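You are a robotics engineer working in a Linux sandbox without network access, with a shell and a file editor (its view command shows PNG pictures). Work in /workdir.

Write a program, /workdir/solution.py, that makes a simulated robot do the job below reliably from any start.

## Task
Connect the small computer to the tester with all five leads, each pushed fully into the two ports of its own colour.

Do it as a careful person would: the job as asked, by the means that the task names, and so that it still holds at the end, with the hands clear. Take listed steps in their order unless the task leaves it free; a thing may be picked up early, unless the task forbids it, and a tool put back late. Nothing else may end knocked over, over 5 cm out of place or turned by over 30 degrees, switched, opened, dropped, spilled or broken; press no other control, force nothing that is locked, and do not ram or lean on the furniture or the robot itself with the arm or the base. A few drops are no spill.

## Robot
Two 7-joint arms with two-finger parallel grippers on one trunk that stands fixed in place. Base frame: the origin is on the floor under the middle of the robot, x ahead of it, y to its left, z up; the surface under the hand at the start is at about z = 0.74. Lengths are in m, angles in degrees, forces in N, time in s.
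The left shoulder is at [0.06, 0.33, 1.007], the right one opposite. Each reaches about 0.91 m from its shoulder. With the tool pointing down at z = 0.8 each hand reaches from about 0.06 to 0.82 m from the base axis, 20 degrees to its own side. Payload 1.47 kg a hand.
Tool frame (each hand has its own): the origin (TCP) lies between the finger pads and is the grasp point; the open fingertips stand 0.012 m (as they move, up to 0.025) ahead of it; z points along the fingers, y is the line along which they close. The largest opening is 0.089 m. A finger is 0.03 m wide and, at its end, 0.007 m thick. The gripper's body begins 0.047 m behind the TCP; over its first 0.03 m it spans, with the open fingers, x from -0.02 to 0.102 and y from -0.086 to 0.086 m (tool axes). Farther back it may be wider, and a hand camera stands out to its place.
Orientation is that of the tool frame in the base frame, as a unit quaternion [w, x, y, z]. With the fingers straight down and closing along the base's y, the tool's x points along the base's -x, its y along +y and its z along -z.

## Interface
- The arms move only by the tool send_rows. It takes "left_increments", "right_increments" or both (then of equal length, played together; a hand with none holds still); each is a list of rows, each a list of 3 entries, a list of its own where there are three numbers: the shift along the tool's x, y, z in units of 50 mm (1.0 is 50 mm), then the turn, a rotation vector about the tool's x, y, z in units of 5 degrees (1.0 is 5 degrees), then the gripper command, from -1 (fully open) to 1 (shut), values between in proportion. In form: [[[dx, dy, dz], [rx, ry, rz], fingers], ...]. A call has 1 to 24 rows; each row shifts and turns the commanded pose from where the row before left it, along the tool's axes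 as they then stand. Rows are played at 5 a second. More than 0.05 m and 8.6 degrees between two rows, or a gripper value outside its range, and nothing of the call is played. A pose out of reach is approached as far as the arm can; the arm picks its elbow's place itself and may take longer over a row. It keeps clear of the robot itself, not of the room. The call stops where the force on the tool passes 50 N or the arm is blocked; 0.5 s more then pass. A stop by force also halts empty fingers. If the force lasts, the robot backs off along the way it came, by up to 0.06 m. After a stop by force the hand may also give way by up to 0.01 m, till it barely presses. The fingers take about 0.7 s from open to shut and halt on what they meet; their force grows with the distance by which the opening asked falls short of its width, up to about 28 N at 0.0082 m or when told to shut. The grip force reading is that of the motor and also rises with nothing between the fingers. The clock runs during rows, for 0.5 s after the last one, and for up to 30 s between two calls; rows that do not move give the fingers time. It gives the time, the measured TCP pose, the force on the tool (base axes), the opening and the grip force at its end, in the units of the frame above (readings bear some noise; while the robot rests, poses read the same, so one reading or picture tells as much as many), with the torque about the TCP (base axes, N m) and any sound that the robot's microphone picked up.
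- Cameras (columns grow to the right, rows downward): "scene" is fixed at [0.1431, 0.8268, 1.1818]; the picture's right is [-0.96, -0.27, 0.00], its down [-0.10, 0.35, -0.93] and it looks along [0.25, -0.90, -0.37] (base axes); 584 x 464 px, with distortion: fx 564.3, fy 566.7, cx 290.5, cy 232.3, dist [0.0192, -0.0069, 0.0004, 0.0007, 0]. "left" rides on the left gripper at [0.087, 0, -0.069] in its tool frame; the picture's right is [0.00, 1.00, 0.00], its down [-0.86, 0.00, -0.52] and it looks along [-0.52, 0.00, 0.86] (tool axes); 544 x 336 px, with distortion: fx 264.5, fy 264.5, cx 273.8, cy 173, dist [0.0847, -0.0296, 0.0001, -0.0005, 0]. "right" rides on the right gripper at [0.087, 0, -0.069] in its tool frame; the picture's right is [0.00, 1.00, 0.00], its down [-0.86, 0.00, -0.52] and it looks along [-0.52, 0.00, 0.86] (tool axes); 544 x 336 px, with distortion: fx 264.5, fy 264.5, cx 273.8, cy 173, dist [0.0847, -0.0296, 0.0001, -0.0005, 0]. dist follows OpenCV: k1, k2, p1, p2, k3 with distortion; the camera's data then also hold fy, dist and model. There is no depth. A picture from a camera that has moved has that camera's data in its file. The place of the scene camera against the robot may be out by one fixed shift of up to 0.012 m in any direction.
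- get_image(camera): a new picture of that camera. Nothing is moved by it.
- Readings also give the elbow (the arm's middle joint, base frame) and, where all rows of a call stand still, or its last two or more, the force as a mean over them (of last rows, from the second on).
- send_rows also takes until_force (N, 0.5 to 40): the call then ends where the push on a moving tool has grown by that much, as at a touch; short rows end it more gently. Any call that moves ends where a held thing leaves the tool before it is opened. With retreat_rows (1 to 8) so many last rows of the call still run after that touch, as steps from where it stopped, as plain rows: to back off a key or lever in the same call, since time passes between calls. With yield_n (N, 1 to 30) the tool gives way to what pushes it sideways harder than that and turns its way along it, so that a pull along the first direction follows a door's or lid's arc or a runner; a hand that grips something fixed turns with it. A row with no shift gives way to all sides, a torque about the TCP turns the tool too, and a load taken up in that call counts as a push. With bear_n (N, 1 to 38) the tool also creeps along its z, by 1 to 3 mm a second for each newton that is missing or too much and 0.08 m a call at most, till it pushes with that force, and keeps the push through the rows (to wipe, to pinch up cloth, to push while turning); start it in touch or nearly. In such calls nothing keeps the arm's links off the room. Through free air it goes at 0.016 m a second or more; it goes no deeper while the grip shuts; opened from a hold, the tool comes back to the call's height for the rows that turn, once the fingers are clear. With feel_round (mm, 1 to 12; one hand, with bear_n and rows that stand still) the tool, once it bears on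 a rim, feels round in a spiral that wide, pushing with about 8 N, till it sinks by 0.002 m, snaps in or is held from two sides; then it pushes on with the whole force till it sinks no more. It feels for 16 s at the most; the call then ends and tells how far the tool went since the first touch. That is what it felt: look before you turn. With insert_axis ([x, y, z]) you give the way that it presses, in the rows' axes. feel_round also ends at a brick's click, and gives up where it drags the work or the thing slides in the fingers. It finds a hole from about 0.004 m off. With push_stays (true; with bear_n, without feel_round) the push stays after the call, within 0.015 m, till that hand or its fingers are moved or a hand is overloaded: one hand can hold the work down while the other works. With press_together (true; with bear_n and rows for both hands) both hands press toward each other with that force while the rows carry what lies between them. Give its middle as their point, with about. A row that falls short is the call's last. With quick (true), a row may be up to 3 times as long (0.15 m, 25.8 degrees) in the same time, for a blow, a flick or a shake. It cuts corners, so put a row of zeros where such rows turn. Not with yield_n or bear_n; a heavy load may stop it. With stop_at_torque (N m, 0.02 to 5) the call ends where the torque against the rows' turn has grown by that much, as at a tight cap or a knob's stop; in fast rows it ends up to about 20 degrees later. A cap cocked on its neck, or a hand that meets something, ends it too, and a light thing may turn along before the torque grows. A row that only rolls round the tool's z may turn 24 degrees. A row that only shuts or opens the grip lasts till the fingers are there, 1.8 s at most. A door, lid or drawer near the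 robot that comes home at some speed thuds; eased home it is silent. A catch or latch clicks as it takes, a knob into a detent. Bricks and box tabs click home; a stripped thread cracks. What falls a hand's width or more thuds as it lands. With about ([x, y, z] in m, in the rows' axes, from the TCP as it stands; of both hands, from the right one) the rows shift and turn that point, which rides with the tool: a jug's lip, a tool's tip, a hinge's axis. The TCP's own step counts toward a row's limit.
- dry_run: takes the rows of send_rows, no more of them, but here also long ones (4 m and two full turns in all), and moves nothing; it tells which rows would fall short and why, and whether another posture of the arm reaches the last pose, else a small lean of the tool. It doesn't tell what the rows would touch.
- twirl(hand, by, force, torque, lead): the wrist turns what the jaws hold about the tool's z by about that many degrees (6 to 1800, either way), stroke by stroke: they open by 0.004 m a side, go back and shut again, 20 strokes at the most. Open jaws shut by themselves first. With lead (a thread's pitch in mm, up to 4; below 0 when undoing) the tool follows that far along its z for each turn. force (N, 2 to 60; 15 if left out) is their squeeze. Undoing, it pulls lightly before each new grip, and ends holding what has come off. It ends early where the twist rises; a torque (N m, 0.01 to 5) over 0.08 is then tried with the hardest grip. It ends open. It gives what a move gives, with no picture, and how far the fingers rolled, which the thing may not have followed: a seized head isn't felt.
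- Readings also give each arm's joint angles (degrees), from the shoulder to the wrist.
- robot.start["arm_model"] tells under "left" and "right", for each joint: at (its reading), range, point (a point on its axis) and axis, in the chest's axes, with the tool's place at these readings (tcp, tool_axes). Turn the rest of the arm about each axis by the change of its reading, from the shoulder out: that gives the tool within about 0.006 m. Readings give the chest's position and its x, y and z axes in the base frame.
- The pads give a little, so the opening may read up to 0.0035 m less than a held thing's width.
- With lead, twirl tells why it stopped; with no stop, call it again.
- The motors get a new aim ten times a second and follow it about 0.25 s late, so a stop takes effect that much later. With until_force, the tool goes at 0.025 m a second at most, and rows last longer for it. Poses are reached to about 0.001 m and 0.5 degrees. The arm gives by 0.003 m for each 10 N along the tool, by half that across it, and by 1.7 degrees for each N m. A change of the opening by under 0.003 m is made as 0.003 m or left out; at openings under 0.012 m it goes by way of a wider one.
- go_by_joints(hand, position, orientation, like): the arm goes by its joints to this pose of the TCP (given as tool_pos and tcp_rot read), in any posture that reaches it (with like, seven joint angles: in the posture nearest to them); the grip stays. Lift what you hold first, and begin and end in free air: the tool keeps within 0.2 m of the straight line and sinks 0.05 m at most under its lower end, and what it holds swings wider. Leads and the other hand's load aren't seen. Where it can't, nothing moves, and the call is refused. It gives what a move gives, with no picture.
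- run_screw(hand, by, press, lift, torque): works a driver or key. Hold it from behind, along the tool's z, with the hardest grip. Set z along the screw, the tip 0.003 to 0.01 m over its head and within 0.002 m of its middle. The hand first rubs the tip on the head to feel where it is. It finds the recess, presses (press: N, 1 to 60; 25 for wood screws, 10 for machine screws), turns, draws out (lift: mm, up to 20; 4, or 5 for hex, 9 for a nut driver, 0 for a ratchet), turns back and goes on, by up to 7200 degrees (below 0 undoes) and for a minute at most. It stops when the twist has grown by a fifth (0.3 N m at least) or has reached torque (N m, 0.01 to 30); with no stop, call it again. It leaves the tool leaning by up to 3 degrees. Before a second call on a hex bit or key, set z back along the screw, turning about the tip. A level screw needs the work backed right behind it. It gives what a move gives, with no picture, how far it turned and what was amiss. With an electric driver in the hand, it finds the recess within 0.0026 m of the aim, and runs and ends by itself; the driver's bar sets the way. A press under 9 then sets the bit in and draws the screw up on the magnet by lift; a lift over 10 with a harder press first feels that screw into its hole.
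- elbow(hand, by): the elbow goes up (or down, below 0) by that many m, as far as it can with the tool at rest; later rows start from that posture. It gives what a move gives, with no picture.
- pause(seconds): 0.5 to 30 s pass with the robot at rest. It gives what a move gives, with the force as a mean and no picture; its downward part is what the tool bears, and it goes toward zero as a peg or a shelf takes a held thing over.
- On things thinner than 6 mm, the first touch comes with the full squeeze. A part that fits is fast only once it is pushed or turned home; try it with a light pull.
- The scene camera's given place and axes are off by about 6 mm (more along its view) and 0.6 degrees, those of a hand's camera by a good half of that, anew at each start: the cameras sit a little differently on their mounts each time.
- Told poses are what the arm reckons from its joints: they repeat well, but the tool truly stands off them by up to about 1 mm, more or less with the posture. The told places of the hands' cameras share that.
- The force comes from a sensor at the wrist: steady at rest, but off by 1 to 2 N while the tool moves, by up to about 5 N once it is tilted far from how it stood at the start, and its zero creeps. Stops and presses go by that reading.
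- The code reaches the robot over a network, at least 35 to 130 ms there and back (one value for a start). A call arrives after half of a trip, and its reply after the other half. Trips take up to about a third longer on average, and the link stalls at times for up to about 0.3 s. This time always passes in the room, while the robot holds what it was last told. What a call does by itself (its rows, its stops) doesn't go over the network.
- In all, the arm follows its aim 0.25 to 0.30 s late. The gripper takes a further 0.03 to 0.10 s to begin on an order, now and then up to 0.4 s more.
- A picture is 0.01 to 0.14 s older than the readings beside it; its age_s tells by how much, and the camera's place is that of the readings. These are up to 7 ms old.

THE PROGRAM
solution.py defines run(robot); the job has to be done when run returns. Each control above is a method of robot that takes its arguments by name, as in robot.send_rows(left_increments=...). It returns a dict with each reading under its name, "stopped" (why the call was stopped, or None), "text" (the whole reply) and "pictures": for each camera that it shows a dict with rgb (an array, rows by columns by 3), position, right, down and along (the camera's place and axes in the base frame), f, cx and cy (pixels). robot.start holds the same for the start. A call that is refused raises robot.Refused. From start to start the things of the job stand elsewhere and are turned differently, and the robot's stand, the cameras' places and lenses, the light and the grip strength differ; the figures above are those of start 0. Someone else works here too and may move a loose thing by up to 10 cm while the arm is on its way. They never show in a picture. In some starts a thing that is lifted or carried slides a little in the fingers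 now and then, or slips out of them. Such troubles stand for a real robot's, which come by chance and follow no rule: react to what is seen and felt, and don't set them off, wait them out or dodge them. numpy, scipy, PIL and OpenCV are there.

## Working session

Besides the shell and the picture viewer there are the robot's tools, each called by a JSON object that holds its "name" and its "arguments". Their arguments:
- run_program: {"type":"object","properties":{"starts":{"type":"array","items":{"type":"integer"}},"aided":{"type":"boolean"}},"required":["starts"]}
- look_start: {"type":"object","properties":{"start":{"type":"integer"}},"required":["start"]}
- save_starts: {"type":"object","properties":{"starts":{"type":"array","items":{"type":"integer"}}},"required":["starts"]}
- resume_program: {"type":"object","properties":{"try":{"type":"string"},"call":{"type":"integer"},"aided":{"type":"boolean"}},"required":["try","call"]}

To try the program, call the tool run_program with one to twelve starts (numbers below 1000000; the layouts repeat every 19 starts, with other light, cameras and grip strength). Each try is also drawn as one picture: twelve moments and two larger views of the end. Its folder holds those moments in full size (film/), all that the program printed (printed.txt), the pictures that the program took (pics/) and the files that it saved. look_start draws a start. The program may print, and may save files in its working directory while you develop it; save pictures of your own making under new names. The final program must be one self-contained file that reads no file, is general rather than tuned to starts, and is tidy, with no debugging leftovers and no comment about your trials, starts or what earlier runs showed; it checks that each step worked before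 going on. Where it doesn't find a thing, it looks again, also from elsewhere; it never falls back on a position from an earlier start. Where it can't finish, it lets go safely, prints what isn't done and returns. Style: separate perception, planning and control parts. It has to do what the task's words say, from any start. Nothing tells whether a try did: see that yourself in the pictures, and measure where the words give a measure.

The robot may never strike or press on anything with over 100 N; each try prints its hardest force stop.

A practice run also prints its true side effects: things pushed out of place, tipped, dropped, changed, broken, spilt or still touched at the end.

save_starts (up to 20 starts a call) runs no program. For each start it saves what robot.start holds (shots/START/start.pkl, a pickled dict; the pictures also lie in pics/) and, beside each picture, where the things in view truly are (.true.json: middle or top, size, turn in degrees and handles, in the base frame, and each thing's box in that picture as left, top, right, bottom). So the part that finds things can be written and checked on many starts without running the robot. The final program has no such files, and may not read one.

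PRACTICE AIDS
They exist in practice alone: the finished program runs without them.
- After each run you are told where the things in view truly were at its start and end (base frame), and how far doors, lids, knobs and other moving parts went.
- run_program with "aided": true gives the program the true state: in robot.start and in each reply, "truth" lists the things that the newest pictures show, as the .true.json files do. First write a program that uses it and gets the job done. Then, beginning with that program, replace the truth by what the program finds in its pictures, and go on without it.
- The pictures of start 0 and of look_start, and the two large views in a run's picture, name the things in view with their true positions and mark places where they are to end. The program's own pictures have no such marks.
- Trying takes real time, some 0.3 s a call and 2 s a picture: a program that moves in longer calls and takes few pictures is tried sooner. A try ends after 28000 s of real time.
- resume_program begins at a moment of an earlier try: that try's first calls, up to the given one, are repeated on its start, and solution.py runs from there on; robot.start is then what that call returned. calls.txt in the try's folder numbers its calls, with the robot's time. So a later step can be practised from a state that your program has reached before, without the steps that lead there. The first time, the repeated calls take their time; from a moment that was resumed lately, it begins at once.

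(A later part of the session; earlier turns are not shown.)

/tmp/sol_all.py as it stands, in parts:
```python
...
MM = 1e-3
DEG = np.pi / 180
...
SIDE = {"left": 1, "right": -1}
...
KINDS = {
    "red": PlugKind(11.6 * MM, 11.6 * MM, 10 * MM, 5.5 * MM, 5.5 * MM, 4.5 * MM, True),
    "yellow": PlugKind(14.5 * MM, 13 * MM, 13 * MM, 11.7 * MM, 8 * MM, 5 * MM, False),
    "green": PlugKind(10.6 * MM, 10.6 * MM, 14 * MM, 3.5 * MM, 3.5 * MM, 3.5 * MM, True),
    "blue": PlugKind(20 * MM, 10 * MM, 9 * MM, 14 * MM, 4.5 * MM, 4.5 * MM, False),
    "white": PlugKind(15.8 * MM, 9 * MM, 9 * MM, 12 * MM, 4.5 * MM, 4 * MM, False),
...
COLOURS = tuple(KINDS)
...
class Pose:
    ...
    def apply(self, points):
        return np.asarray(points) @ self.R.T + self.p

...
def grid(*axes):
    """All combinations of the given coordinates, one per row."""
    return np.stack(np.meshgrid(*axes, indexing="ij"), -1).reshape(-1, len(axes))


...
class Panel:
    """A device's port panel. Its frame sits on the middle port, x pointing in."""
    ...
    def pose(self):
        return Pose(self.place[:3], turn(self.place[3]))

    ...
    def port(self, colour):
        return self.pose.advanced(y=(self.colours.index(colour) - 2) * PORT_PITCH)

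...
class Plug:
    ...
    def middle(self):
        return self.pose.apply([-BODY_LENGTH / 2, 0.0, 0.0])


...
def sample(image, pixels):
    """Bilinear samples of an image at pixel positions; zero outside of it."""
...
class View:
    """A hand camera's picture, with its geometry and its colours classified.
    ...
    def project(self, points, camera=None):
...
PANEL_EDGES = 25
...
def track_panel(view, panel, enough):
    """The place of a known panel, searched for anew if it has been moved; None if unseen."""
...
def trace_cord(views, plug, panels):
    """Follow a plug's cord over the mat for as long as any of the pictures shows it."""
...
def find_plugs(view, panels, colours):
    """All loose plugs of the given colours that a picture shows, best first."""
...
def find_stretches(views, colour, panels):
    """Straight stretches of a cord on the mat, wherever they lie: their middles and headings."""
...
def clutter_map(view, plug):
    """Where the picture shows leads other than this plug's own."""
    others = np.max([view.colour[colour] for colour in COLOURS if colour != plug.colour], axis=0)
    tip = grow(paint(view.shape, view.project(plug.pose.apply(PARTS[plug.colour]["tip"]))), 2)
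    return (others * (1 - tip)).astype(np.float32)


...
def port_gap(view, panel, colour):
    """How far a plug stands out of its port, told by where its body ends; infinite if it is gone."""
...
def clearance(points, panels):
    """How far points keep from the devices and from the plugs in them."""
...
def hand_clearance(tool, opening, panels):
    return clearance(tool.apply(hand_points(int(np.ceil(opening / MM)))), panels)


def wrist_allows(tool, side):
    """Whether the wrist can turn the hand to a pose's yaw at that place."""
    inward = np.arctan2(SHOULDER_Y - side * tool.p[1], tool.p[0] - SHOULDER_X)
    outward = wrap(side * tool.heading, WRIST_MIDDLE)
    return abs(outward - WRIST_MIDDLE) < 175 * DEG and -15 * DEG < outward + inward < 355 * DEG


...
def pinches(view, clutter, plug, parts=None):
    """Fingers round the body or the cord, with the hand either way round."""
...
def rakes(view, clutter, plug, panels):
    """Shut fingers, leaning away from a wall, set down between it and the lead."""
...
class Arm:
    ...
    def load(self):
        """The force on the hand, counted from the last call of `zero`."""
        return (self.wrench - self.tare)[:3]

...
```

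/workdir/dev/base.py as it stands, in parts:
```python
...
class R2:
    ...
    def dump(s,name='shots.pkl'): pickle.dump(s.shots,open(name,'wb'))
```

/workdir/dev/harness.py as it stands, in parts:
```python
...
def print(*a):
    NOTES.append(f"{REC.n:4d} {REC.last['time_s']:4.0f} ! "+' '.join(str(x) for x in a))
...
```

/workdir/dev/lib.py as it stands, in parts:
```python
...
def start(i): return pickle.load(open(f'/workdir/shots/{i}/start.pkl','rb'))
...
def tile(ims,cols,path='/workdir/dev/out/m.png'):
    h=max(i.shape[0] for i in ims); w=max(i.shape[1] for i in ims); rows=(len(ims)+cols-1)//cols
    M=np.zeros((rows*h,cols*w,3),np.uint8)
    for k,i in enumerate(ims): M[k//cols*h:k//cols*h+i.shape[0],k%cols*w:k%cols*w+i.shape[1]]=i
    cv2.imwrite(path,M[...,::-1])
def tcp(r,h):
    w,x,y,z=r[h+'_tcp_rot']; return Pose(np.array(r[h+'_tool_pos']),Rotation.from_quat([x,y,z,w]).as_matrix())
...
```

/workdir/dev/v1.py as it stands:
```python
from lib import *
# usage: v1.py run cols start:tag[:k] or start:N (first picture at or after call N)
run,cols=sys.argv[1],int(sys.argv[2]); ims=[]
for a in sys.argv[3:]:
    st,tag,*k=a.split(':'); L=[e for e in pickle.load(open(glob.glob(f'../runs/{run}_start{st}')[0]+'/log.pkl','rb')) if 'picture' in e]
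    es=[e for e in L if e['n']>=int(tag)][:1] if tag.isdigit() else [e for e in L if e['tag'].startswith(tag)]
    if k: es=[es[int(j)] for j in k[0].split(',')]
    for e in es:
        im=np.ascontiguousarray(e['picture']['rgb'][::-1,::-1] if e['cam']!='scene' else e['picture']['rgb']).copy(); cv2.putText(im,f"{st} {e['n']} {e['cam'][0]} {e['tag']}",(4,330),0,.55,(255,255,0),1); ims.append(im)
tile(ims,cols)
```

```bash
cd /workdir/dev; python v1.py 025 3 45:97 45:152 45:172 45:209 45:218 45:234 45:236 45:238 45:625; grep -E "^ *[0-9]+ +[0-9]+ [lr!] " ../runs/025_start45/notes.txt | awk '$1>=20 && $1<=250' | cut -c1-110
```

```text
  29   48 l survey 2 ['w1.0sq0', 'g1.1sq0', 'y1.1sq0', 'r1.1ra85', 'b1.1sq0']
  31   51 l DO white square cost 0 slide 0 at [371. 258.] 86
  52   88 l home [0.1 0.4 0.5] [-9.  0. -1.]
  64  106 l survey 2 ['g1.1sq0', 'y1.1sq0', 'r1.1ra85', 'b1.1sq0']
  66  109 l DO green square cost 0 slide 0 at [409. 299.] 95
  88  147 l home [-0.  -0.1 -0.2] [-10.   0.  -1.]
  99  163 l survey 2 ['y1.1sq0', 'r1.1ra85', 'b1.1sq0']
  99  163 l DO red rake cost 85 slide 64 at [502. 101.] 59
 112  196 l survey 2 ['y1.1sq0', 'r1.0sq91', 'b1.1ra88']
 114  199 l DO yellow square cost 0 slide 0 at [450. 268.] 82
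 137  235 l home [-1.5 -0.1  0.1] [-12.   1.   2.]
 154  260 l survey 5 ['r0.8pi95', 'b1.1sq15']
 154  260 l DO red pinch cost 95 slide 0 at [451. 126.] 87
 157  266 l short 5.2
 157  266 ! something is in the way at the red plug
 165  283 l survey 2 ['r0.9ra118', 'b1.0sq27']
 165  283 l DO red rake cost 118 slide 54 at [451. 126.] 87
 172  303 l odd gaps [ inf  2.   0.5  inf -0.5] {'green', 'white', 'yellow'}
 174  305 l odd gaps [inf  2.  1. inf  0.] {'green', 'white', 'yellow'}
 176  307 l PRESS yellow 1.9999999999999991
 193  326 l STUCK [ 0.1 -0.2  0.7] [-23.   1.   3.]
 210  350 l survey 5 ['r0.6pi132', 'b1.1sq0']
 210  350 l DO red pinch cost 132 slide 0 at [433.  10.] 99
 213  356 l short 4.6
 214  357 l pinch w 0.7
 214  357 ! the fingers missed the red lead
 227  381 l survey 5 ['r0.7ra143', 'b1.1sq0']
 227  381 l DO red rake cost 143 slide 63 at [430.  41.] 115
 234  403 l odd gaps [inf  0. inf inf -1.] {'green', 'white', 'yellow'}
 236  405 l odd gaps [ inf  1.   inf  inf -0.5] {'green', 'white', 'yellow'}
 248  422 l survey 5 ['g0.6ra119', 'r1.0pi135', 'b1.1sq0']
 248  422 l DO green rake cost 119 slide 93 at [485.  56.] 171
```

View /workdir/dev/out/m.png

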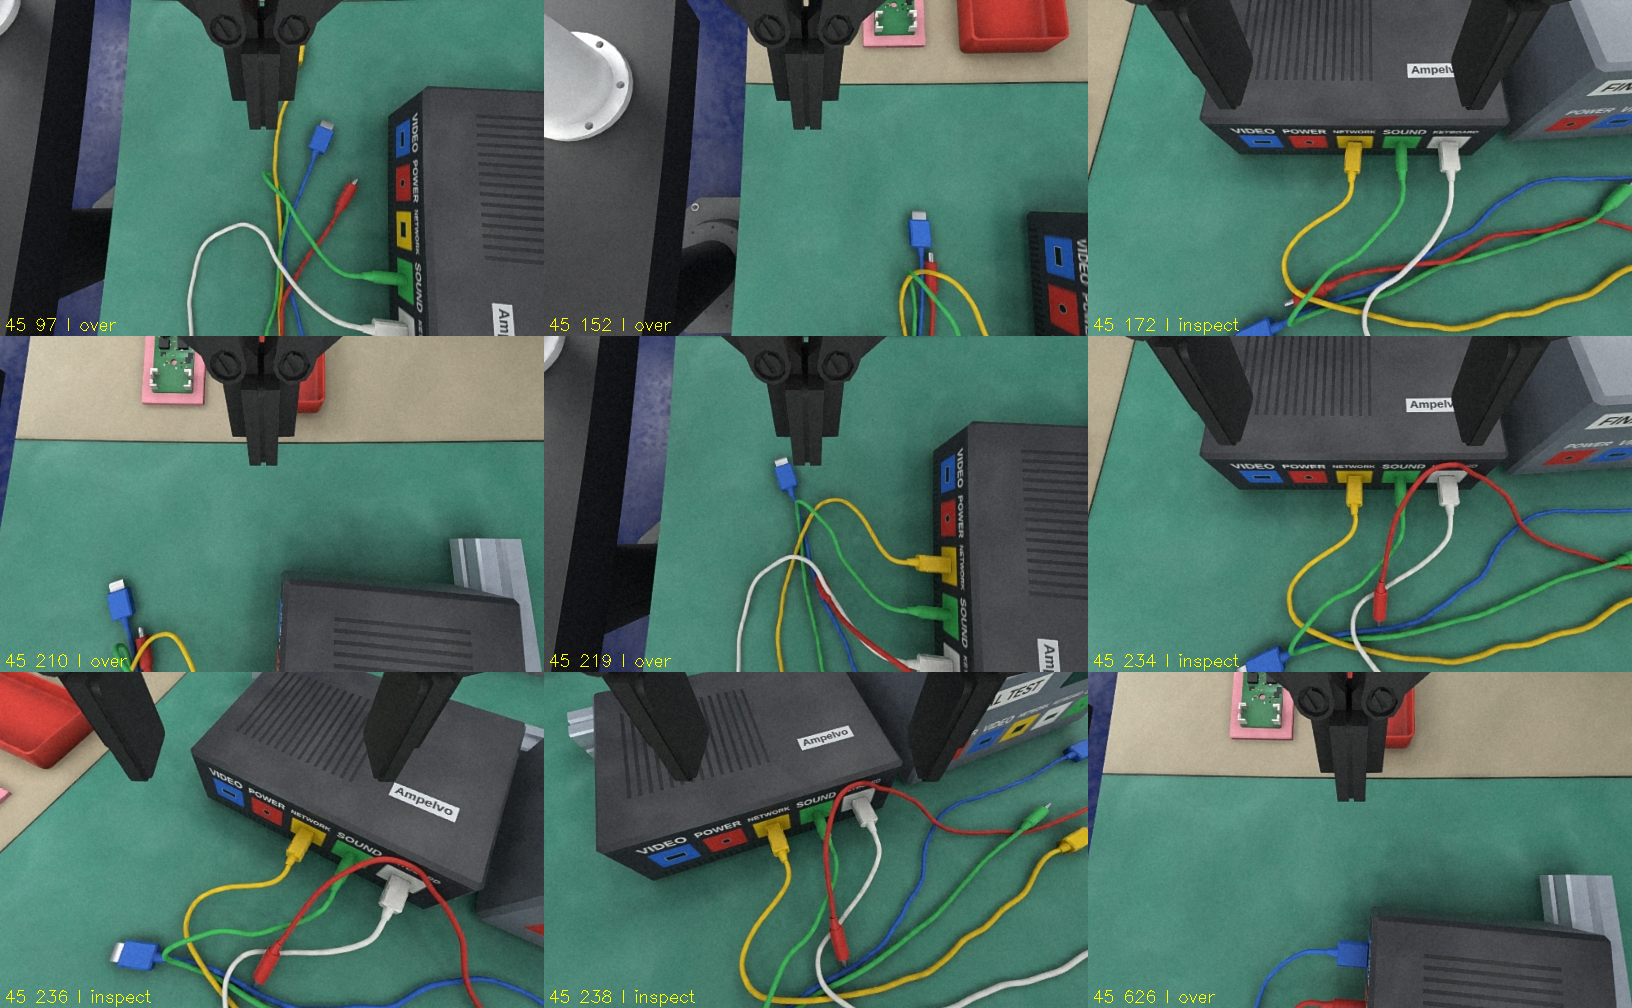

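```bash
cd /workdir/dev; cat > r1.py <<'E'
from lib import *
import glob,collections
s=start(0); m=s['arm_model']['right']; print(np.round(m['point'],3),m['range'],m['tcp'],np.round(m['tool_axes'],2))
rows=[]; W=collections.Counter()
for d in glob.glob('../runs/02[145]_*'):
    for n,name,k,r in pickle.load(open(d+'/calls.pkl','rb')):
        h='left' if 'left_increments' in k or k.get('hand')=='left' else 'right'; T=tcp(r,h); sd=SIDE[h]
        why=[l for l in r['text'].splitlines() if 'out of reach' in l or 'blocked' in l]
        rows.append((d[-11:],n,h,T,r[h+'_joint angles'],why[0] if why else ''))
        if name=='send_rows' and k[h+'_increments'][-1][2]==1 and r[h+'_width']<3*MM: W[round(r[h+'_width']/MM,1)]+=1
print(sorted(W.items()))
pickle.dump(rows,open('out/rows.pkl','wb'))
for r in rows:
    if r[5] and r[3].p[2]<0.9 and r[0]!='025_start63': print(r[0],r[1],r[2][0],np.round(r[3].p/MM),np.round(r[3].R[:,2],2),np.round(r[4]).astype(int),r[5].split('(')[1][:60])
E
python r1.py | cut -c1-200 | head -60
```

```text
[[ 0.06 -0.33  0.  ]
 [ 0.06 -0.33  0.  ]
 [ 0.04 -0.46  0.26]
 [ 0.09 -0.44  0.28]
 [ 0.37 -0.23  0.27]
 [ 0.37 -0.23  0.27]
 [ 0.43 -0.18  0.17]] [[-175.0, 175.0], [-116.0, 118.0], [-175.0, 175.0], [-3.0, 181.0], [-175.0, 175.0], [-95.0, 178.0], [-175.0, 175.0]] [0.4261, -0.1804, 0.0237] [[-1. -0.  0.]
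 [-0.  1.  0.]
 [ 0.  0. -1.]]
[(0.0, 2999), (0.7, 2), (2.7, 3), (2.8, 12), (2.9, 3)]
021_start25 703 r [ 264. -202.  841.] [-0.   -0.07 -1.  ] [ 58 -38 -27 168 -25  51 -36] row 9: the arm would meet the other arm; short by 0.008 m an
021_start25 706 r [ 264. -201.  833.] [-0.   -0.07 -1.  ] [ 57 -35 -26 169 -24  48 -36] row 5: the arm would meet the other arm; short by 0.011 m an
021_start25 708 r [ 263. -201.  837.] [-0.   -0.07 -1.  ] [ 57 -36 -26 169 -24  50 -36] row 1: the arm would meet the other arm; short by 0.036 m an
021_start25 710 r [ 263. -201.  837.] [-0.   -0.07 -1.  ] [ 57 -36 -26 169 -24  50 -36] row 1: the arm would meet the other arm; short by 0.038 m an
021_start25 712 r [ 263. -201.  837.] [-0.   -0.07 -1.  ] [ 57 -36 -26 169 -24  50 -36] row 1: the arm would meet the other arm; short by 0.038 m an
021_start25 714 r [ 263. -201.  837.] [-0.   -0.07 -1.  ] [ 57 -36 -26 169 -24  50 -36] row 1: the arm would meet the other arm; short by 0.038 m an
021_start25 716 r [ 263. -201.  837.] [-0.   -0.07 -1.  ] [ 57 -36 -26 169 -24  50 -36] row 1: the arm would meet the other arm; short by 0.038 m an
021_start25 718 r [ 263. -201.  837.] [-0.   -0.07 -1.  ] [ 57 -36 -26 169 -24  50 -36] row 1: the arm would meet the other arm; short by 0.038 m an
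021_start25 720 r [ 263. -201.  837.] [-0.   -0.07 -1.  ] [ 57 -36 -26 169 -24  50 -36] row 1: the arm would meet the other arm; short by 0.038 m an
021_start25 722 r [ 263. -201.  837.] [-0.   -0.07 -1.  ] [ 57 -36 -26 169 -24  50 -36] row 1: the arm would meet the other arm; short by 0.01 m and
021_start25 724 r [ 263. -201.  837.] [-0.   -0.07 -1.  ] [ 57 -36 -26 169 -24  50 -36] row 1: the arm would meet the other arm; short by 0.038 m an
021_start25 726 r [ 263. -201.  837.] [-0.   -0.07 -1.  ] [ 57 -36 -26 169 -24  50 -36] row 1: the arm would meet the other arm; short by 0.038 m an
021_start25 728 r [ 263. -201.  837.] [-0.   -0.07 -1.  ] [ 57 -36 -26 169 -24  50 -36] row 1: the arm would meet the other arm; short by 0.038 m an
021_start25 730 r [ 263. -201.  837.] [-0.   -0.07 -1.  ] [ 57 -36 -26 169 -24  50 -36] row 1: the arm would meet the other arm; short by 0.038 m an
021_start25 732 r [ 263. -201.  837.] [-0.   -0.07 -1.  ] [ 57 -36 -26 169 -24  50 -36] row 1: the arm would meet the other arm; short by 0.038 m an
021_start25 734 r [ 263. -201.  837.] [-0.   -0.07 -1.  ] [ 57 -36 -26 169 -24  50 -36] row 1: the arm would meet the other arm; short by 0.038 m an
021_start25 736 r [ 263. -201.  837.] [-0.   -0.07 -1.  ] [ 57 -36 -26 169 -24  50 -36] row 1: the arm would meet the other arm; short by 0.038 m an
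021_start25 738 r [ 263. -201.  837.] [-0.   -0.07 -1.  ] [ 57 -36 -26 169 -24  50 -36] row 1: the arm would meet the other arm; short by 0.01 m and
021_start25 740 r [ 263. -201.  837.] [-0.   -0.07 -1.  ] [ 57 -36 -26 169 -24  50 -36] row 1: the arm would meet the other arm; short by 0.038 m an
021_start25 742 r [ 263. -201.  837.] [-0.   -0.07 -1.  ] [ 57 -36 -26 169 -24  50 -36] row 1: the arm would meet the other arm; short by 0.038 m an
021_start25 744 r [ 263. -201.  837.] [-0.   -0.07 -1.  ] [ 57 -36 -26 169 -24  50 -36] row 1: the arm would meet the other arm; short by 0.038 m an
021_start25 746 r [ 263. -201.  837.] [-0.   -0.07 -1.  ] [ 57 -36 -26 169 -24  50 -36] row 1: the arm would meet the other arm; short by 0.038 m an
021_start25 748 r [ 263. -201.  837.] [-0.   -0.07 -1.  ] [ 57 -36 -26 169 -24  50 -36] row 1: the arm would meet the other arm; short by 0.038 m an
021_start25 750 r [ 263. -201.  837.] [-0.   -0.07 -1.  ] [ 57 -36 -26 169 -24  50 -36] row 1: the arm would meet the other arm; short by 0.038 m an
021_start25 752 r [ 263. -201.  837.] [-0.   -0.07 -1.  ] [ 57 -36 -26 169 -24  50 -36] row 1: the arm would meet the other arm; short by 0.038 m an
021_start25 754 r [ 263. -201.  837.] [-0.   -0.07 -1.  ] [ 57 -36 -26 169 -24  50 -36] row 1: the arm would meet the other arm; short by 0.01 m and
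021_start25 756 r [ 263. -201.  837.] [-0.   -0.07 -1.  ] [ 57 -36 -26 169 -24  50 -36] row 1: the arm would meet the other arm; short by 0.038 m an
021_start25 758 r [ 263. -201.  837.] [-0.   -0.07 -1.  ] [ 57 -36 -26 169 -24  50 -36] row 1: the arm would meet the other arm; short by 0.038 m an
021_start25 760 r [ 263. -201.  837.] [-0.   -0.07 -1.  ] [ 57 -36 -26 169 -24  50 -36] row 1: the arm would meet the other arm; short by 0.038 m an
021_start25 762 r [ 263. -201.  837.] [-0.   -0.07 -1.  ] [ 57 -36 -26 169 -24  50 -36] row 1: the arm would meet the other arm; short by 0.038 m an
021_start25 764 r [ 263. -201.  837.] [-0.   -0.07 -1.  ] [ 57 -36 -26 169 -24  50 -36] row 1: the arm would meet the other arm; short by 0.038 m an
021_start25 766 r [ 263. -201.  837.] [-0.   -0.07 -1.  ] [ 57 -36 -26 169 -24  50 -36] row 1: the arm would meet the other arm; short by 0.038 m an
021_start25 768 r [ 263. -201.  837.] [-0.   -0.07 -1.  ] [ 57 -36 -26 169 -24  50 -36] row 1: the arm would meet the other arm; short by 0.038 m an
021_start25 770 r [ 263. -201.  837.] [-0.   -0.07 -1.  ] [ 57 -36 -26 169 -24  50 -36] row 1: the arm would meet the other arm; short by 0.01 m and
021_start25 772 r [ 263. -201.  837.] [-0.   -0.07 -1.  ] [ 57 -36 -26 169 -24  50 -36] row 1: the arm would meet the other arm; short by 0.038 m an
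021_start25 774 r [ 263. -201.  837.] [-0.   -0.07 -1.  ] [ 57 -36 -26 169 -24  50 -36] row 1: the arm would meet the other arm; short by 0.038 m an
021_start25 776 r [ 263. -201.  837.] [-0.   -0.07 -1.  ] [ 57 -36 -26 169 -24  50 -36] row 1: the arm would meet the other arm; short by 0.038 m an
021_start25 778 r [ 263. -201.  837.] [-0.   -0.07 -1.  ] [ 57 -36 -26 169 -24  50 -36] row 1: the arm would meet the other arm; short by 0.038 m an
021_start25 780 r [ 263. -201.  837.] [-0.   -0.07 -1.  ] [ 57 -36 -26 169 -24  50 -36] row 1: the arm would meet the other arm; short by 0.038 m an
021_start25 782 r [ 263. -201.  837.] [-0.   -0.07 -1.  ] [ 57 -36 -26 169 -24  50 -36] row 1: the arm would meet the other arm; short by 0.038 m an
021_start25 784 r [ 263. -201.  837.] [-0.   -0.07 -1.  ] [ 57 -36 -26 169 -24  50 -36] row 1: the arm would meet the other arm; short by 0.038 m an
021_start25 786 r [ 263. -201.  837.] [-0.   -0.07 -1.  ] [ 57 -36 -26 169 -24  50 -36] row 1: the arm would meet the other arm; short by 0.01 m and
021_start25 788 r [ 263. -201.  837.] [-0.   -0.07 -1.  ] [ 57 -36 -26 169 -24  50 -36] row 1: the arm would meet the other arm; short by 0.038 m an
021_start25 790 r [ 263. -201.  837.] [-0.   -0.07 -1.  ] [ 57 -36 -26 169 -24  50 -36] row 1: the arm would meet the other arm; short by 0.038 m an
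021_start25 792 r [ 263. -201.  837.] [-0.   -0.07 -1.  ] [ 57 -36 -26 169 -24  50 -36] row 1: the arm would meet the other arm; short by 0.038 m an
021_start25 794 r [ 263. -201.  837.] [-0.   -0.07 -1.  ] [ 57 -36 -26 169 -24  50 -36] row 1: the arm would meet the other arm; short by 0.038 m an
021_start25 796 r [ 263. -201.  837.] [-0.   -0.07 -1.  ] [ 57 -36 -26 169 -24  50 -36] row 1: the arm would meet the other arm; short by 0.038 m an
021_start25 798 r [ 263. -201.  837.] [-0.   -0.07 -1.  ] [ 57 -36 -26 169 -24  50 -36] row 1: the arm would meet the other arm; short by 0.038 m an
021_start25 800 r [ 263. -201.  837.] [-0.   -0.07 -1.  ] [ 57 -36 -26 169 -24  50 -36] row 1: the arm would meet the other arm; short by 0.038 m an
021_start25 802 r [ 263. -201.  837.] [-0.   -0.07 -1.  ] [ 57 -36 -26 169 -24  50 -36] row 1: the arm would meet the other arm; short by 0.01 m and
```

```bash
cd /workdir/dev; sed -n 46,296p ../src/d_plug.py
```

```text
        cv2.fillConvexPoly(mask, hull, 1, cv2.LINE_8, 4)
    return mask


def grow(mask, pixels):
    size = 2 * int(round(pixels)) + 1
    return cv2.dilate(mask, cv2.getStructuringElement(cv2.MORPH_ELLIPSE, (size, size)))


def solids_mask(view, solids):
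    """Where the picture shows convex solids, each given by its corners."""
    shares = np.linspace(0, 1, 7)[:, None, None, None]
    outlines = []
    for corners in solids:
        if len(corners) <= 8:
            corners = (corners[:, None] * shares + corners[None] * (1 - shares)).reshape(-1, 3)
        ahead = corners[(corners - view.camera.p) @ view.camera.R[:, 2] > 0.02]
        if len(ahead):
            outlines.append(view.project(ahead))
    return paint(view.shape, *outlines)


def hidden_mask(view, panels, margin=2):
    """Where the devices, the plugs in them or the hand's own fingers hide the mat."""
    solids = [view.tool.apply(corners) for corners in finger_solids(view.opening)]
    for panel in panels:
        solids.append(panel.pose.apply(box_corners(*panel.case())))
        solids += [panel.port(colour).apply(np.r_[PARTS[colour]["body"], PARTS[colour]["boot"]])
                   for colour in panel.plugged]
    return grow(solids_mask(view, solids), margin)


def window(image, corner, size):
    """A square cut from an image, zero where it leaves the image."""
    shift = np.float32([[1, 0, -corner[0]], [0, 1, -corner[1]]])
    return cv2.warpAffine(image, shift, (size, size), flags=cv2.INTER_NEAREST)


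def match_plug(view, colour, poses, reach, hidden):
    """Slide the outline of a plug in each pose over the picture by up to reach pixels.

    The body and the boot have to show the plug's colour, the ring round them
    must not, and the tip has to be of metal. Returns the best score (about 1
    for a clear plug), its pose and its shift in pixels.
    """
    middle = Plug(colour, poses[0]).middle
    scale = view.pixels_per_metre(middle)
    half = int(min(36 * MM * scale, 110))
    corner = np.round(view.project(middle)).astype(int) - half
    size = 2 * half + 1
    own, metal = (window((image * (1 - hidden)).astype(np.float32), corner - reach, size + 2 * reach)
                  for image in (view.colour[colour], view.metal))

    def mean(mask):
        return mask.astype(np.float32) / max(int(mask.sum()), 1)

    best = (-np.inf, poses[0], np.zeros(2))
    for pose in poses:
        body, boot, cord, tip = (
            paint((size, size), view.project(pose.apply(PARTS[colour][name])) - corner)
            for name in ("body", "boot", "cord", "tip"))
        whole = body | boot | (tip if colour == "white" else 0)
        ring = grow(whole, max(3.5 * MM * scale, 3)) & ~grow(whole | cord, 1) & 1
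        front = ring & grow(tip, 3 * MM * scale)
        inner = cv2.erode(body, np.ones((2, 2), np.uint8)) & ~tip & 1
        stalk = (boot | cord) & ~body & 1
        shape = 0.8 * mean(inner) + 0.25 * mean(stalk) - mean(ring) - 0.4 * mean(front)
        score = (cv2.matchTemplate(own, shape, cv2.TM_CCORR)
                 + cv2.matchTemplate(metal, 0.15 * mean(tip & ~body & 1), cv2.TM_CCORR))
        _, top, _, place = cv2.minMaxLoc(score)
        if top > best[0]:
            best = (top, pose, np.array(place, float) - reach)
    return best


def outline_points(view, colour, pose, part, hidden_by):
    """Points along a part's outline: in the plug's frame, as pixels, and their normals."""
    corners = PARTS[colour][part]
    pixels = view.project(pose.apply(corners))
    hull = cv2.convexHull(pixels.astype(np.float32), returnPoints=False).ravel()
    ends = np.r_[hull, hull[0]]
    sides = np.diff(pixels[ends], axis=0)
    lengths = np.linalg.norm(sides, axis=1) + 1e-9
    walked = np.r_[0, np.cumsum(lengths)]
    stops = np.arange(0.5, walked[-1], 1.3)
    side = np.searchsorted(walked, stops) - 1
    share = ((stops - walked[side]) / lengths[side])[:, None]
    points = corners[ends[side]] * (1 - share) + corners[ends[side + 1]] * share
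    places = pixels[ends[side]] + sides[side] * share
    normals = sides[side, ::-1] * [1, -1] / lengths[side, None]
    normals *= np.sign(((places - pixels.mean(axis=0)) * normals).sum(axis=1, keepdims=True))
    keep = np.ones(len(points), bool)
    for name in hidden_by:
        cover = cv2.convexHull(view.project(pose.apply(PARTS[colour][name])).astype(np.float32))
        keep &= [cv2.pointPolygonTest(cover, tuple(place), True) < -1.0 for place in places]
    return points[keep], places[keep], normals[keep]


def displaced(pose, change):
    """A plug's pose after a shift and a turn about its middle, both in its own axes."""
    pivot = np.array([-BODY_LENGTH / 2, 0.0, 0.0])
    spin = turn(change[5], change[4], change[3])
    return pose @ Pose(pivot - spin @ pivot + change[:3], spin)


def fit_plug(view, colour, expected, spread, hidden, start=0.0):
    """Refine a plug's pose on the edges of its outline.

    spread tells how far the plug may be off the expected pose, in the order of
    `displaced`. Returns that change and the share of the outline that agrees.
    """
    own = np.maximum(view.colour[colour], view.metal) if colour == "white" else view.colour[colour]
    parts = (("body", ("boot", "cord", "tip"), own), ("boot", ("body", "cord"), own),
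             ("tip", ("body",), view.metal))
    change, agreeing = np.zeros(6) + start, 0.0
    for reach in (5, 4, 3, 2):
        pose, edges, tried = displaced(expected, change), [], 0
        for part, hidden_by, inside in parts:
            points, pixels, normals = outline_points(view, colour, pose, part, hidden_by)
            offsets, good = find_edges(view, inside.astype(np.float32), pixels, normals, reach)
            pixels = pixels + np.where(good, offsets, 0)[:, None] * normals
            shown = sample(hidden, pixels) == 0
            edges.append(np.c_[points, pixels, normals][good & shown])
            tried += shown.sum()
        edges = np.vstack(edges)
        if len(edges) < 8:
            return change, 0.0

        def misfit(values):
            return edge_misfit(view, displaced(expected, values), view.camera, edges)

        change = robust_fit(misfit, change, 0.0, spread, reach / 4)
        agreeing = (abs(misfit(change)) < 1.0).sum() / tried
    return change, agreeing


def lying_pose(middle, yaw):
    return Pose(np.asarray(middle, float), turn(yaw)).advanced(x=BODY_LENGTH / 2)


def trace_cord(views, plug, panels):
    """Follow a plug's cord over the mat for as long as any of the pictures shows it."""
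    maps = [(view.colour[plug.colour] * (1 - hidden_mask(view, panels, 0))).astype(np.float32)
            for view in views]
    step = 5 * MM
    point = plug.pose.apply([-BODY_LENGTH - BOOT_LENGTH, 0.0, 0.0])
    point[2] = TABLE_Z + plug.kind.cord / 2
    heading, points = plug.pose.heading + np.pi, [point]
    bends, lengths = np.arange(-32, 33, 4) * DEG, np.arange(1, 21, 1.5) * MM
    while len(points) * step < CORD_LENGTH:
        ways = np.c_[np.cos(heading + bends), np.sin(heading + bends), 0 * bends]
        rays = points[-1] + ways[:, None] * lengths[:, None]
        seen = np.max([sample(own, view.project(rays)).mean(axis=1)
                       for view, own in zip(views, maps)], axis=0)
        best = (seen - 0.2 * abs(bends)).argmax()
        if seen[best] < 0.22:
            break
        heading += bends[best]
        points.append(points[-1] + step * ways[best])
    return np.array(points)


def locate_on_mat(view, colour, middle, yaws, reach, hidden):
    """The plug that lies on the mat near a point, at about one of the given yaws."""
    score, pose, shift = match_plug(view, colour, [lying_pose(middle, yaw) for yaw in yaws],
                                    int(reach * view.pixels_per_metre(middle)), hidden)
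    middle = view.on_plane(view.project(middle) + shift, middle[2])[0]
    plug = Plug(colour, lying_pose(middle, pose.heading), score)
    if score > 0.45:
        spread = np.array([4 * MM, 4 * MM, 0.05 * MM, 0.1 * DEG, 0.1 * DEG, 10 * DEG])
        change, agreeing = fit_plug(view, colour, plug.pose, spread, hidden)
        if agreeing > 0.25:
            plug.pose = displaced(plug.pose, change)
            plug.pose = lying_pose(plug.middle, plug.pose.heading)
            plug.score = max(score, match_plug(view, colour, [plug.pose], 1, hidden)[0])
    return plug


def find_plugs(view, panels, colours):
    """All loose plugs of the given colours that a picture shows, best first."""
    hidden = hidden_mask(view, panels)
    scale = view.pixels_per_metre(view.on_plane(view.centre, TABLE_Z)[0])
    near_mat = cv2.blur(view.mat.astype(np.float32), (41, 41)) > 0.2
    plugs = []
    for colour in colours:
        kind, own = KINDS[colour], (view.colour[colour] * (1 - hidden)).astype(np.float32)
        thick = cv2.GaussianBlur(own, (0, 0), 0.33 * kind.width * scale)
        wide = cv2.GaussianBlur(own, (0, 0), 25 * MM * scale)
        peaks = (thick > 0.5) & (wide < 0.4) & (thick == cv2.dilate(thick, np.ones((11, 11))))
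        peaks &= near_mat
        spots = np.argwhere(peaks)[np.argsort(-thick[peaks])][:6, ::-1]
        tried, found = [], []
        for middle in view.on_plane(spots, TABLE_Z + kind.height / 2) if len(spots) else []:
            if any(np.linalg.norm(middle - other) < 16 * MM for other in tried):
                continue
            plug = locate_on_mat(view, colour, middle, np.arange(0, 360, 15) * DEG, 11 * MM, hidden)
            tried.append(plug.middle)
            ends = view.project(plug.pose.apply([[0.0, 0, 0], [-BODY_LENGTH - BOOT_LENGTH, 0, 0]]))
            if (plug.score > LIKELY_SCORE and view.contains(ends, 3).all()
                    and (sample(hidden, ends) == 0).all()):
                found.append(plug)
        plugs += found
    return sorted(plugs, key=lambda plug: -plug.score)


def find_stretches(views, colour, panels):
    """Straight stretches of a cord on the mat, wherever they lie: their middles and headings."""
    cell, (x, y) = 1.25 * MM, np.mean([panel.place[:2] for panel in panels], axis=0)
    xs, ys = np.arange(x - 0.3, x + 0.1, cell), np.arange(y - 0.45, y + 0.45, cell)
    cells = grid(xs, ys, [TABLE_Z + KINDS[colour].cord / 2]).reshape(len(xs), len(ys), 3)
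    own, mat = np.ones(cells.shape[:2], np.float32), np.zeros(cells.shape[:2], np.float32)
    for view in views:
        pixels = view.project(cells)
        shown = view.contains(pixels, 2) & (sample(hidden_mask(view, panels), pixels) == 0)
        own = np.minimum(own, np.where(shown, sample(view.colour[colour].astype(np.float32), pixels), 1))
        mat = np.maximum(mat, np.where(shown, sample(view.mat.astype(np.float32), pixels), -1))
        own[shown & (own == 1)] = 0.99
    own = np.where(own < 1, own, 0) * (cv2.blur(mat, (31, 31)) > 0.55)
    headings, lines = np.arange(0, 180, 10) * DEG, []
    for heading in headings:
        reach = np.round(13 * np.array([np.sin(heading), np.cos(heading)])).astype(int)
        kernel = cv2.line(np.zeros((27, 27), np.float32), tuple(13 - reach), tuple(13 + reach), 1)
        lines.append(cv2.filter2D(cv2.blur(own, (3, 3)), -1, kernel / kernel.sum()))
    best = np.max(lines, axis=0)
    peaks = (best > 0.4) & (best == cv2.dilate(best, np.ones((9, 9), np.uint8)))
    return list(zip(cells[peaks], headings[np.argmax(lines, axis=0)[peaks]]))


def clutter_map(view, plug):
    """Where the picture shows leads other than this plug's own."""
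    others = np.max([view.colour[colour] for colour in COLOURS if colour != plug.colour], axis=0)
    tip = grow(paint(view.shape, view.project(plug.pose.apply(PARTS[plug.colour]["tip"]))), 2)
    return (others * (1 - tip)).astype(np.float32)


def room_map(views, colour, panels, cells):
    """How far each cell of a level grid is from anything but bare mat and the given lead."""
    blocked, seen = np.zeros(cells.shape[:2], bool), np.zeros(cells.shape[:2], bool)
    for view in views:
        pixels = view.project(cells)
        shown = view.contains(pixels, 2) & (sample(hidden_mask(view, panels), pixels) == 0)
        free = np.maximum(view.mat, grow((view.colour[colour] > 0.3).astype(np.uint8), 3))
        others = np.max([view.colour[other] for other in COLOURS if other != colour], axis=0)
        blocked |= shown & (sample((free - others).astype(np.float32), pixels) < 0.1)
        seen |= shown
    spacing = np.linalg.norm(cells[0, 1] - cells[0, 0])
    return cv2.distanceTransform((seen & ~blocked).astype(np.uint8), cv2.DIST_L2, 3) * spacing


def port_gap(view, panel, colour):
    """How far a plug stands out of its port, told by where its body ends; infinite if it is gone."""
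```

```bash
cd /workdir/dev; cat > r2.py <<'E'
from lib import *
rows=pickle.load(open('out/rows.pkl','rb')); seen=set()
def m(r):
    F=r[3].apply([0,0,-0.246]); return np.linalg.norm(F-[.06,.33*SIDE[r[2]],1.007]),np.hypot(F[0],F[1]),F
for r in rows:
    if r[5] and r[3].p[2]<0.93:
        key=(r[0],r[5].split(': ')[-1][:25],tuple(np.round(r[3].p/.05)))
        if key in seen: continue
        seen.add(key); a,b,F=m(r)
        print(r[0][1:3],r[0][-2:],r[1],r[2][0],np.round(r[3].p/MM),f"{a:.2f} {b:.2f}",np.round(F,2),np.round(r[4]).astype(int),r[5].split('(')[1][7:48])
low=[r for r in rows if r[3].p[2]<0.8 and not r[5]]; v=np.array([m(r)[:2] for r in low]); print(len(low),np.percentile(v,[0,.2,1,5,50,99,100],axis=0).T)
seen=set()
for r in sorted(low,key=lambda r:-r[4][3]):
    if r[0] not in seen and len(seen)<10: seen.add(r[0]); a,b,F=m(r); print(r[0],r[1],r[2][0],f"{a:.2f} {b:.2f}",np.round(F,2),np.round(r[4]).astype(int))
E
python r2.py | cut -c1-170 | tail -50
```

```text
25 63 361 r [ 350. -147.  808.] 0.20 0.29 [ 0.21 -0.2   1.  ] [-116   -2  164  178   26  -38  -90] the arm would meet the robot's body; shor
25 63 362 r [ 350. -147.  808.] 0.20 0.29 [ 0.21 -0.2   1.  ] [-115   -2  164  178   26  -38  -90] and): the arm was blocked 
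25 63 803 l [ 376. -304.  910.] 0.72 0.48 [ 0.38 -0.3   1.16] [ 62  64   7  28  -6  88 -45]  the arm is stretched; short by 0.016 m a
24 44 532 r [ 445. -206.  919.] 0.45 0.51 [ 0.47 -0.2   1.16] [ 175    6 -157  130    3   60 -176] joint 1, 7 at its end 
21 25 703 r [ 264. -202.  841.] 0.26 0.32 [ 0.26 -0.19  1.09] [ 58 -38 -27 168 -25  51 -36] the arm would meet the other arm; short b
25 45 1003 l [ 404. -268.  849.] 0.69 0.43 [ 0.28 -0.32  1.06] [ 97  67 -56  60  19  68 174] the arm would meet the other arm; short b
25 45 1024 l [ 429. -189.  921.] 0.71 0.48 [ 0.38 -0.3   1.14] [  62   65    9   26  -31  108 -143]  the arm is stretched; short by 0.028 m a
2066 [[0.18 0.2  0.21 0.25 0.39 0.64 0.69]
 [0.25 0.26 0.27 0.33 0.47 0.66 0.7 ]]
021_start21 445 r 0.20 0.42 [ 0.26 -0.33  1.01] [ 14 -29 -28 181 -37  29 -66]
025_start40 449 r 0.20 0.42 [ 0.26 -0.34  1.01] [ 16 -31 -35 181 -44  32 -70]
024_start20 82 l 0.21 0.31 [0.23 0.2  1.01] [ 27 -26  12 181   5  28 -54]
024_start30 140 l 0.21 0.36 [0.26 0.26 1.01] [  2 -27  27 180  19  28 -68]
025_start41 332 r 0.22 0.37 [ 0.27 -0.25  1.01] [  9 -24  14 179   6  27 -55]
024_start27 147 l 0.19 0.35 [0.24 0.25 1.01] [ 66 -55 -70 179 -70  59 -16]
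021_start22 364 r 0.22 0.36 [ 0.27 -0.25  1.01] [  9 -23  16 178   7  27 -53]
021_start32 72 l 0.23 0.43 [0.29 0.32 1.01] [ 11 -21 -18 177 -24  25 -68]
025_start70 80 l 0.23 0.43 [0.29 0.32 1.01] [ 18 -22 -27 176 -32  26 -64]
024_start51 81 l 0.23 0.43 [0.29 0.32 1.01] [ 17 -21 -25 176 -31  26 -64]
```

```bash
cd /workdir/dev; cat > t9.py <<'E'
from t7 import *
V,P=load('025',63,255,260,'right'); P[0].plugged=set(COLOURS); colour='green'
L=pickle.load(open('../runs/025_start63/log.pkl','rb')); print([p.place for p in P])
pl=[(v,p) for v in V for p in find_plugs(v,P,[colour])]; v,plug=pl[0]; plug.cord=trace_cord(V,plug,P)
print(plug.middle,plug.pose.heading/DEG,len(plug.cord),plug.cord[-1],clearance(plug.cord[:12],P),clearance(plug.middle[None],P))
cl=clutter_map(v,plug)
for name,G in (('pinch',list(pinches(v,cl,plug))),('rake',list(rakes(v,cl,plug,P)))):
    ok=[(max(min(hand_clearance(q,g.opening,P) for q in (g.landing,g.tool)),-1)/MM,all(wrist_allows(q,-1) for q in (g.landing,g.tool)),g) for g in G]
    print(name,len(G),sum(o[1] for o in ok),sorted([round(o[0],1) for o in ok if o[1]])[-5:],sorted([round(o[0],1) for o in ok if not o[1]])[-5:])
found=find_stretches(V,colour,P); print(len(found),[np.round(m[:2]/MM).astype(int).tolist() for m,h in found])
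ims=[]
for v in V:
    im=np.ascontiguousarray(v.rgb.astype(np.uint8))
    for q in v.project(plug.cord).astype(int): cv2.circle(im,tuple(q),1,(255,0,255),-1)
    ims.append(im[::-1,::-1])
tile(ims,2)
E
python t9.py
```

```text
[array([ 0.49,  0.07,  0.78, -0.08]), array([ 0.49, -0.22,  0.78,  0.02])]
[ 0.46 -0.2   0.75] -97.12074202888097 15 [ 0.46 -0.1   0.74] 0.016218772093227807 0.024076835753767012
pinch 54 54 [np.float64(-33.5), np.float64(-31.9), np.float64(-31.9), np.float64(-30.8), np.float64(-30.8)] []
rake 480 480 [np.float64(0.2), np.float64(0.4), np.float64(0.4), np.float64(0.7), np.float64(0.7)] []
8 [[465, -191], [466, -191], [466, -190], [467, -183], [469, -175], [470, -166], [470, -135], [471, -148]]
```

View /workdir/dev/out/m.png

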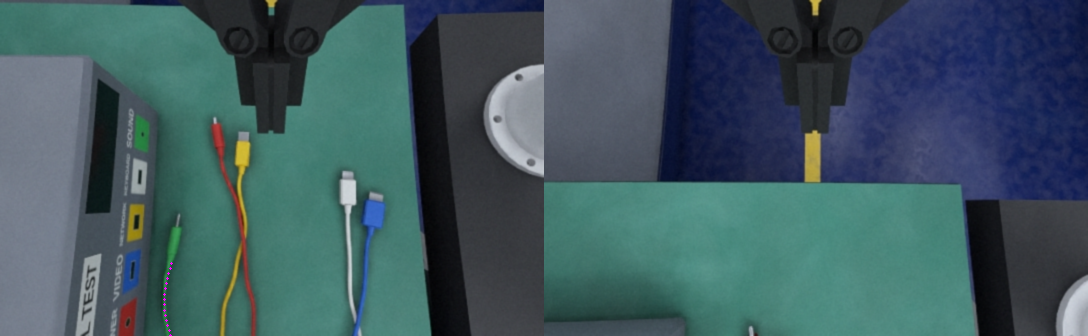

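```bash
cd /workdir/dev; cat > g4.py <<'E'
from lib import *
import glob
from multiprocessing import Pool
def hole(v,panel,c):
    k=KINDS[c]; port=panel.port(c); bright=v.rgb.max(axis=-1)
    inner=sample(bright,v.project(port.apply(grid([0.],np.linspace(-1.5,1.5,5)*MM,np.linspace(-2,2,7)*MM)))).min()
    rim=np.median(sample(bright,v.project(port.apply(grid([0.],np.array([-13,-12,12,13])*MM,np.linspace(-8,8,5)*MM)))))
    return inner/rim
def one(d):
    out=[]
    L=pickle.load(open(d+'/log.pkl','rb')); S=[e for e in L if e['tag']=='state'][0]; P=[Panel(*p) for p in S['panels']]
    for k,cam in enumerate(('left','right')):
        for e in [e for e in L if e['tag']=='inspect' and e['cam']==cam][:16]:
            v=View(e['picture'],S['mounts'][k],0.0888); pl=track_panel(v,P[k],2*PANEL_EDGES)
            if pl is None: continue
            P[k].place=pl
            for c in COLOURS: out.append((d[-11:],e['n'],cam,c,port_gap(v,P[k],c)/MM,hole(v,P[k],c)))
    return out
if __name__=='__main__':
    with Pool(2) as p: R=sum(p.map(one,[d for d in sorted(glob.glob('../runs/025_*')) if '63' not in d]+['../runs/024_start44','../runs/024_start27']),[])
    for c in COLOURS:
        for fin in (False,True):
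            S=[r for r in R if r[3]==c and np.isfinite(r[4])==fin]; h=np.array([r[5] for r in S])
            print(c,'in' if fin else 'empty',len(S),np.percentile(h,[0,5,50,95,100]),' '.join(f"{r[0][-2:]}:{r[1]}:{r[5]:.2f}" for r in S if (r[5]>.62 and not fin))[:300])
    print([ (r[0][-2:],r[1],r[3],round(r[4],1)) for r in R if np.isfinite(r[4]) and r[4]>1.3])
E
time python g4.py
```

```text
red empty 101 [0.22 0.32 0.42 0.55 0.63] 44:55:0.63 44:96:0.62
red in 139 [0.73 0.77 0.86 0.95 1.02] 
yellow empty 105 [0.15 0.17 0.23 0.29 0.35] 
yellow in 135 [0.57 0.79 0.97 1.07 1.11] 
green empty 125 [0.44 0.47 0.6  0.74 0.85] 40:74:0.63 40:351:0.63 41:212:0.64 41:244:0.65 45:234:0.85 45:236:0.80 45:238:0.75 45:256:0.79 45:273:0.80 47:69:0.64 47:222:0.70 47:262:0.70 47:300:0.71 47:341:0.71 47:374:0.70 47:387:0.70 50:34:0.69 50:74:0.69 50:93:0.65 50:108:0.67 52:25:0.65 52:61:0.65 52:206:0.67 52:239:0.64 52:301:0.66 52:334:
green in 115 [0.45 0.55 0.8  0.89 0.91] 
blue empty 119 [0.24 0.38 0.48 0.6  0.65] 44:96:0.65 44:135:0.63 44:216:0.64
blue in 121 [0.74 0.81 0.89 1.   1.05] 
white empty 89 [0.23 0.24 0.33 0.48 0.56] 
white in 151 [0.63 0.72 0.82 0.9  0.92] 
[('40', 222, 'yellow', np.float64(1.5)), ('40', 224, 'yellow', np.float64(2.0)), ('40', 226, 'yellow', np.float64(2.0)), ('40', 586, 'red', np.float64(1.5)), ('45', 172, 'yellow', np.float64(2.0)), ('45', 174, 'yellow', np.float64(2.0)), ('45', 176, 'yellow', np.float64(2.0)), ('45', 238, 'yellow', np.float64(1.5)), ('44', 529, 'green', np.float64(6.5)), ('44', 531, 'green', np.float64(6.5)), ('44', 533, 'green', np.float64(7.5)), ('44', 539, 'green', np.float64(6.0)), ('44', 541, 'green', np.float64(5.5)), ('44', 543, 'yellow', np.float64(1.5)), ('44', 543, 'green', np.float64(6.5)), ('44', 559, 'green', np.float64(6.5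))]
real	0m13.502s
user	0m24.876s
sys	0m0.942s
```

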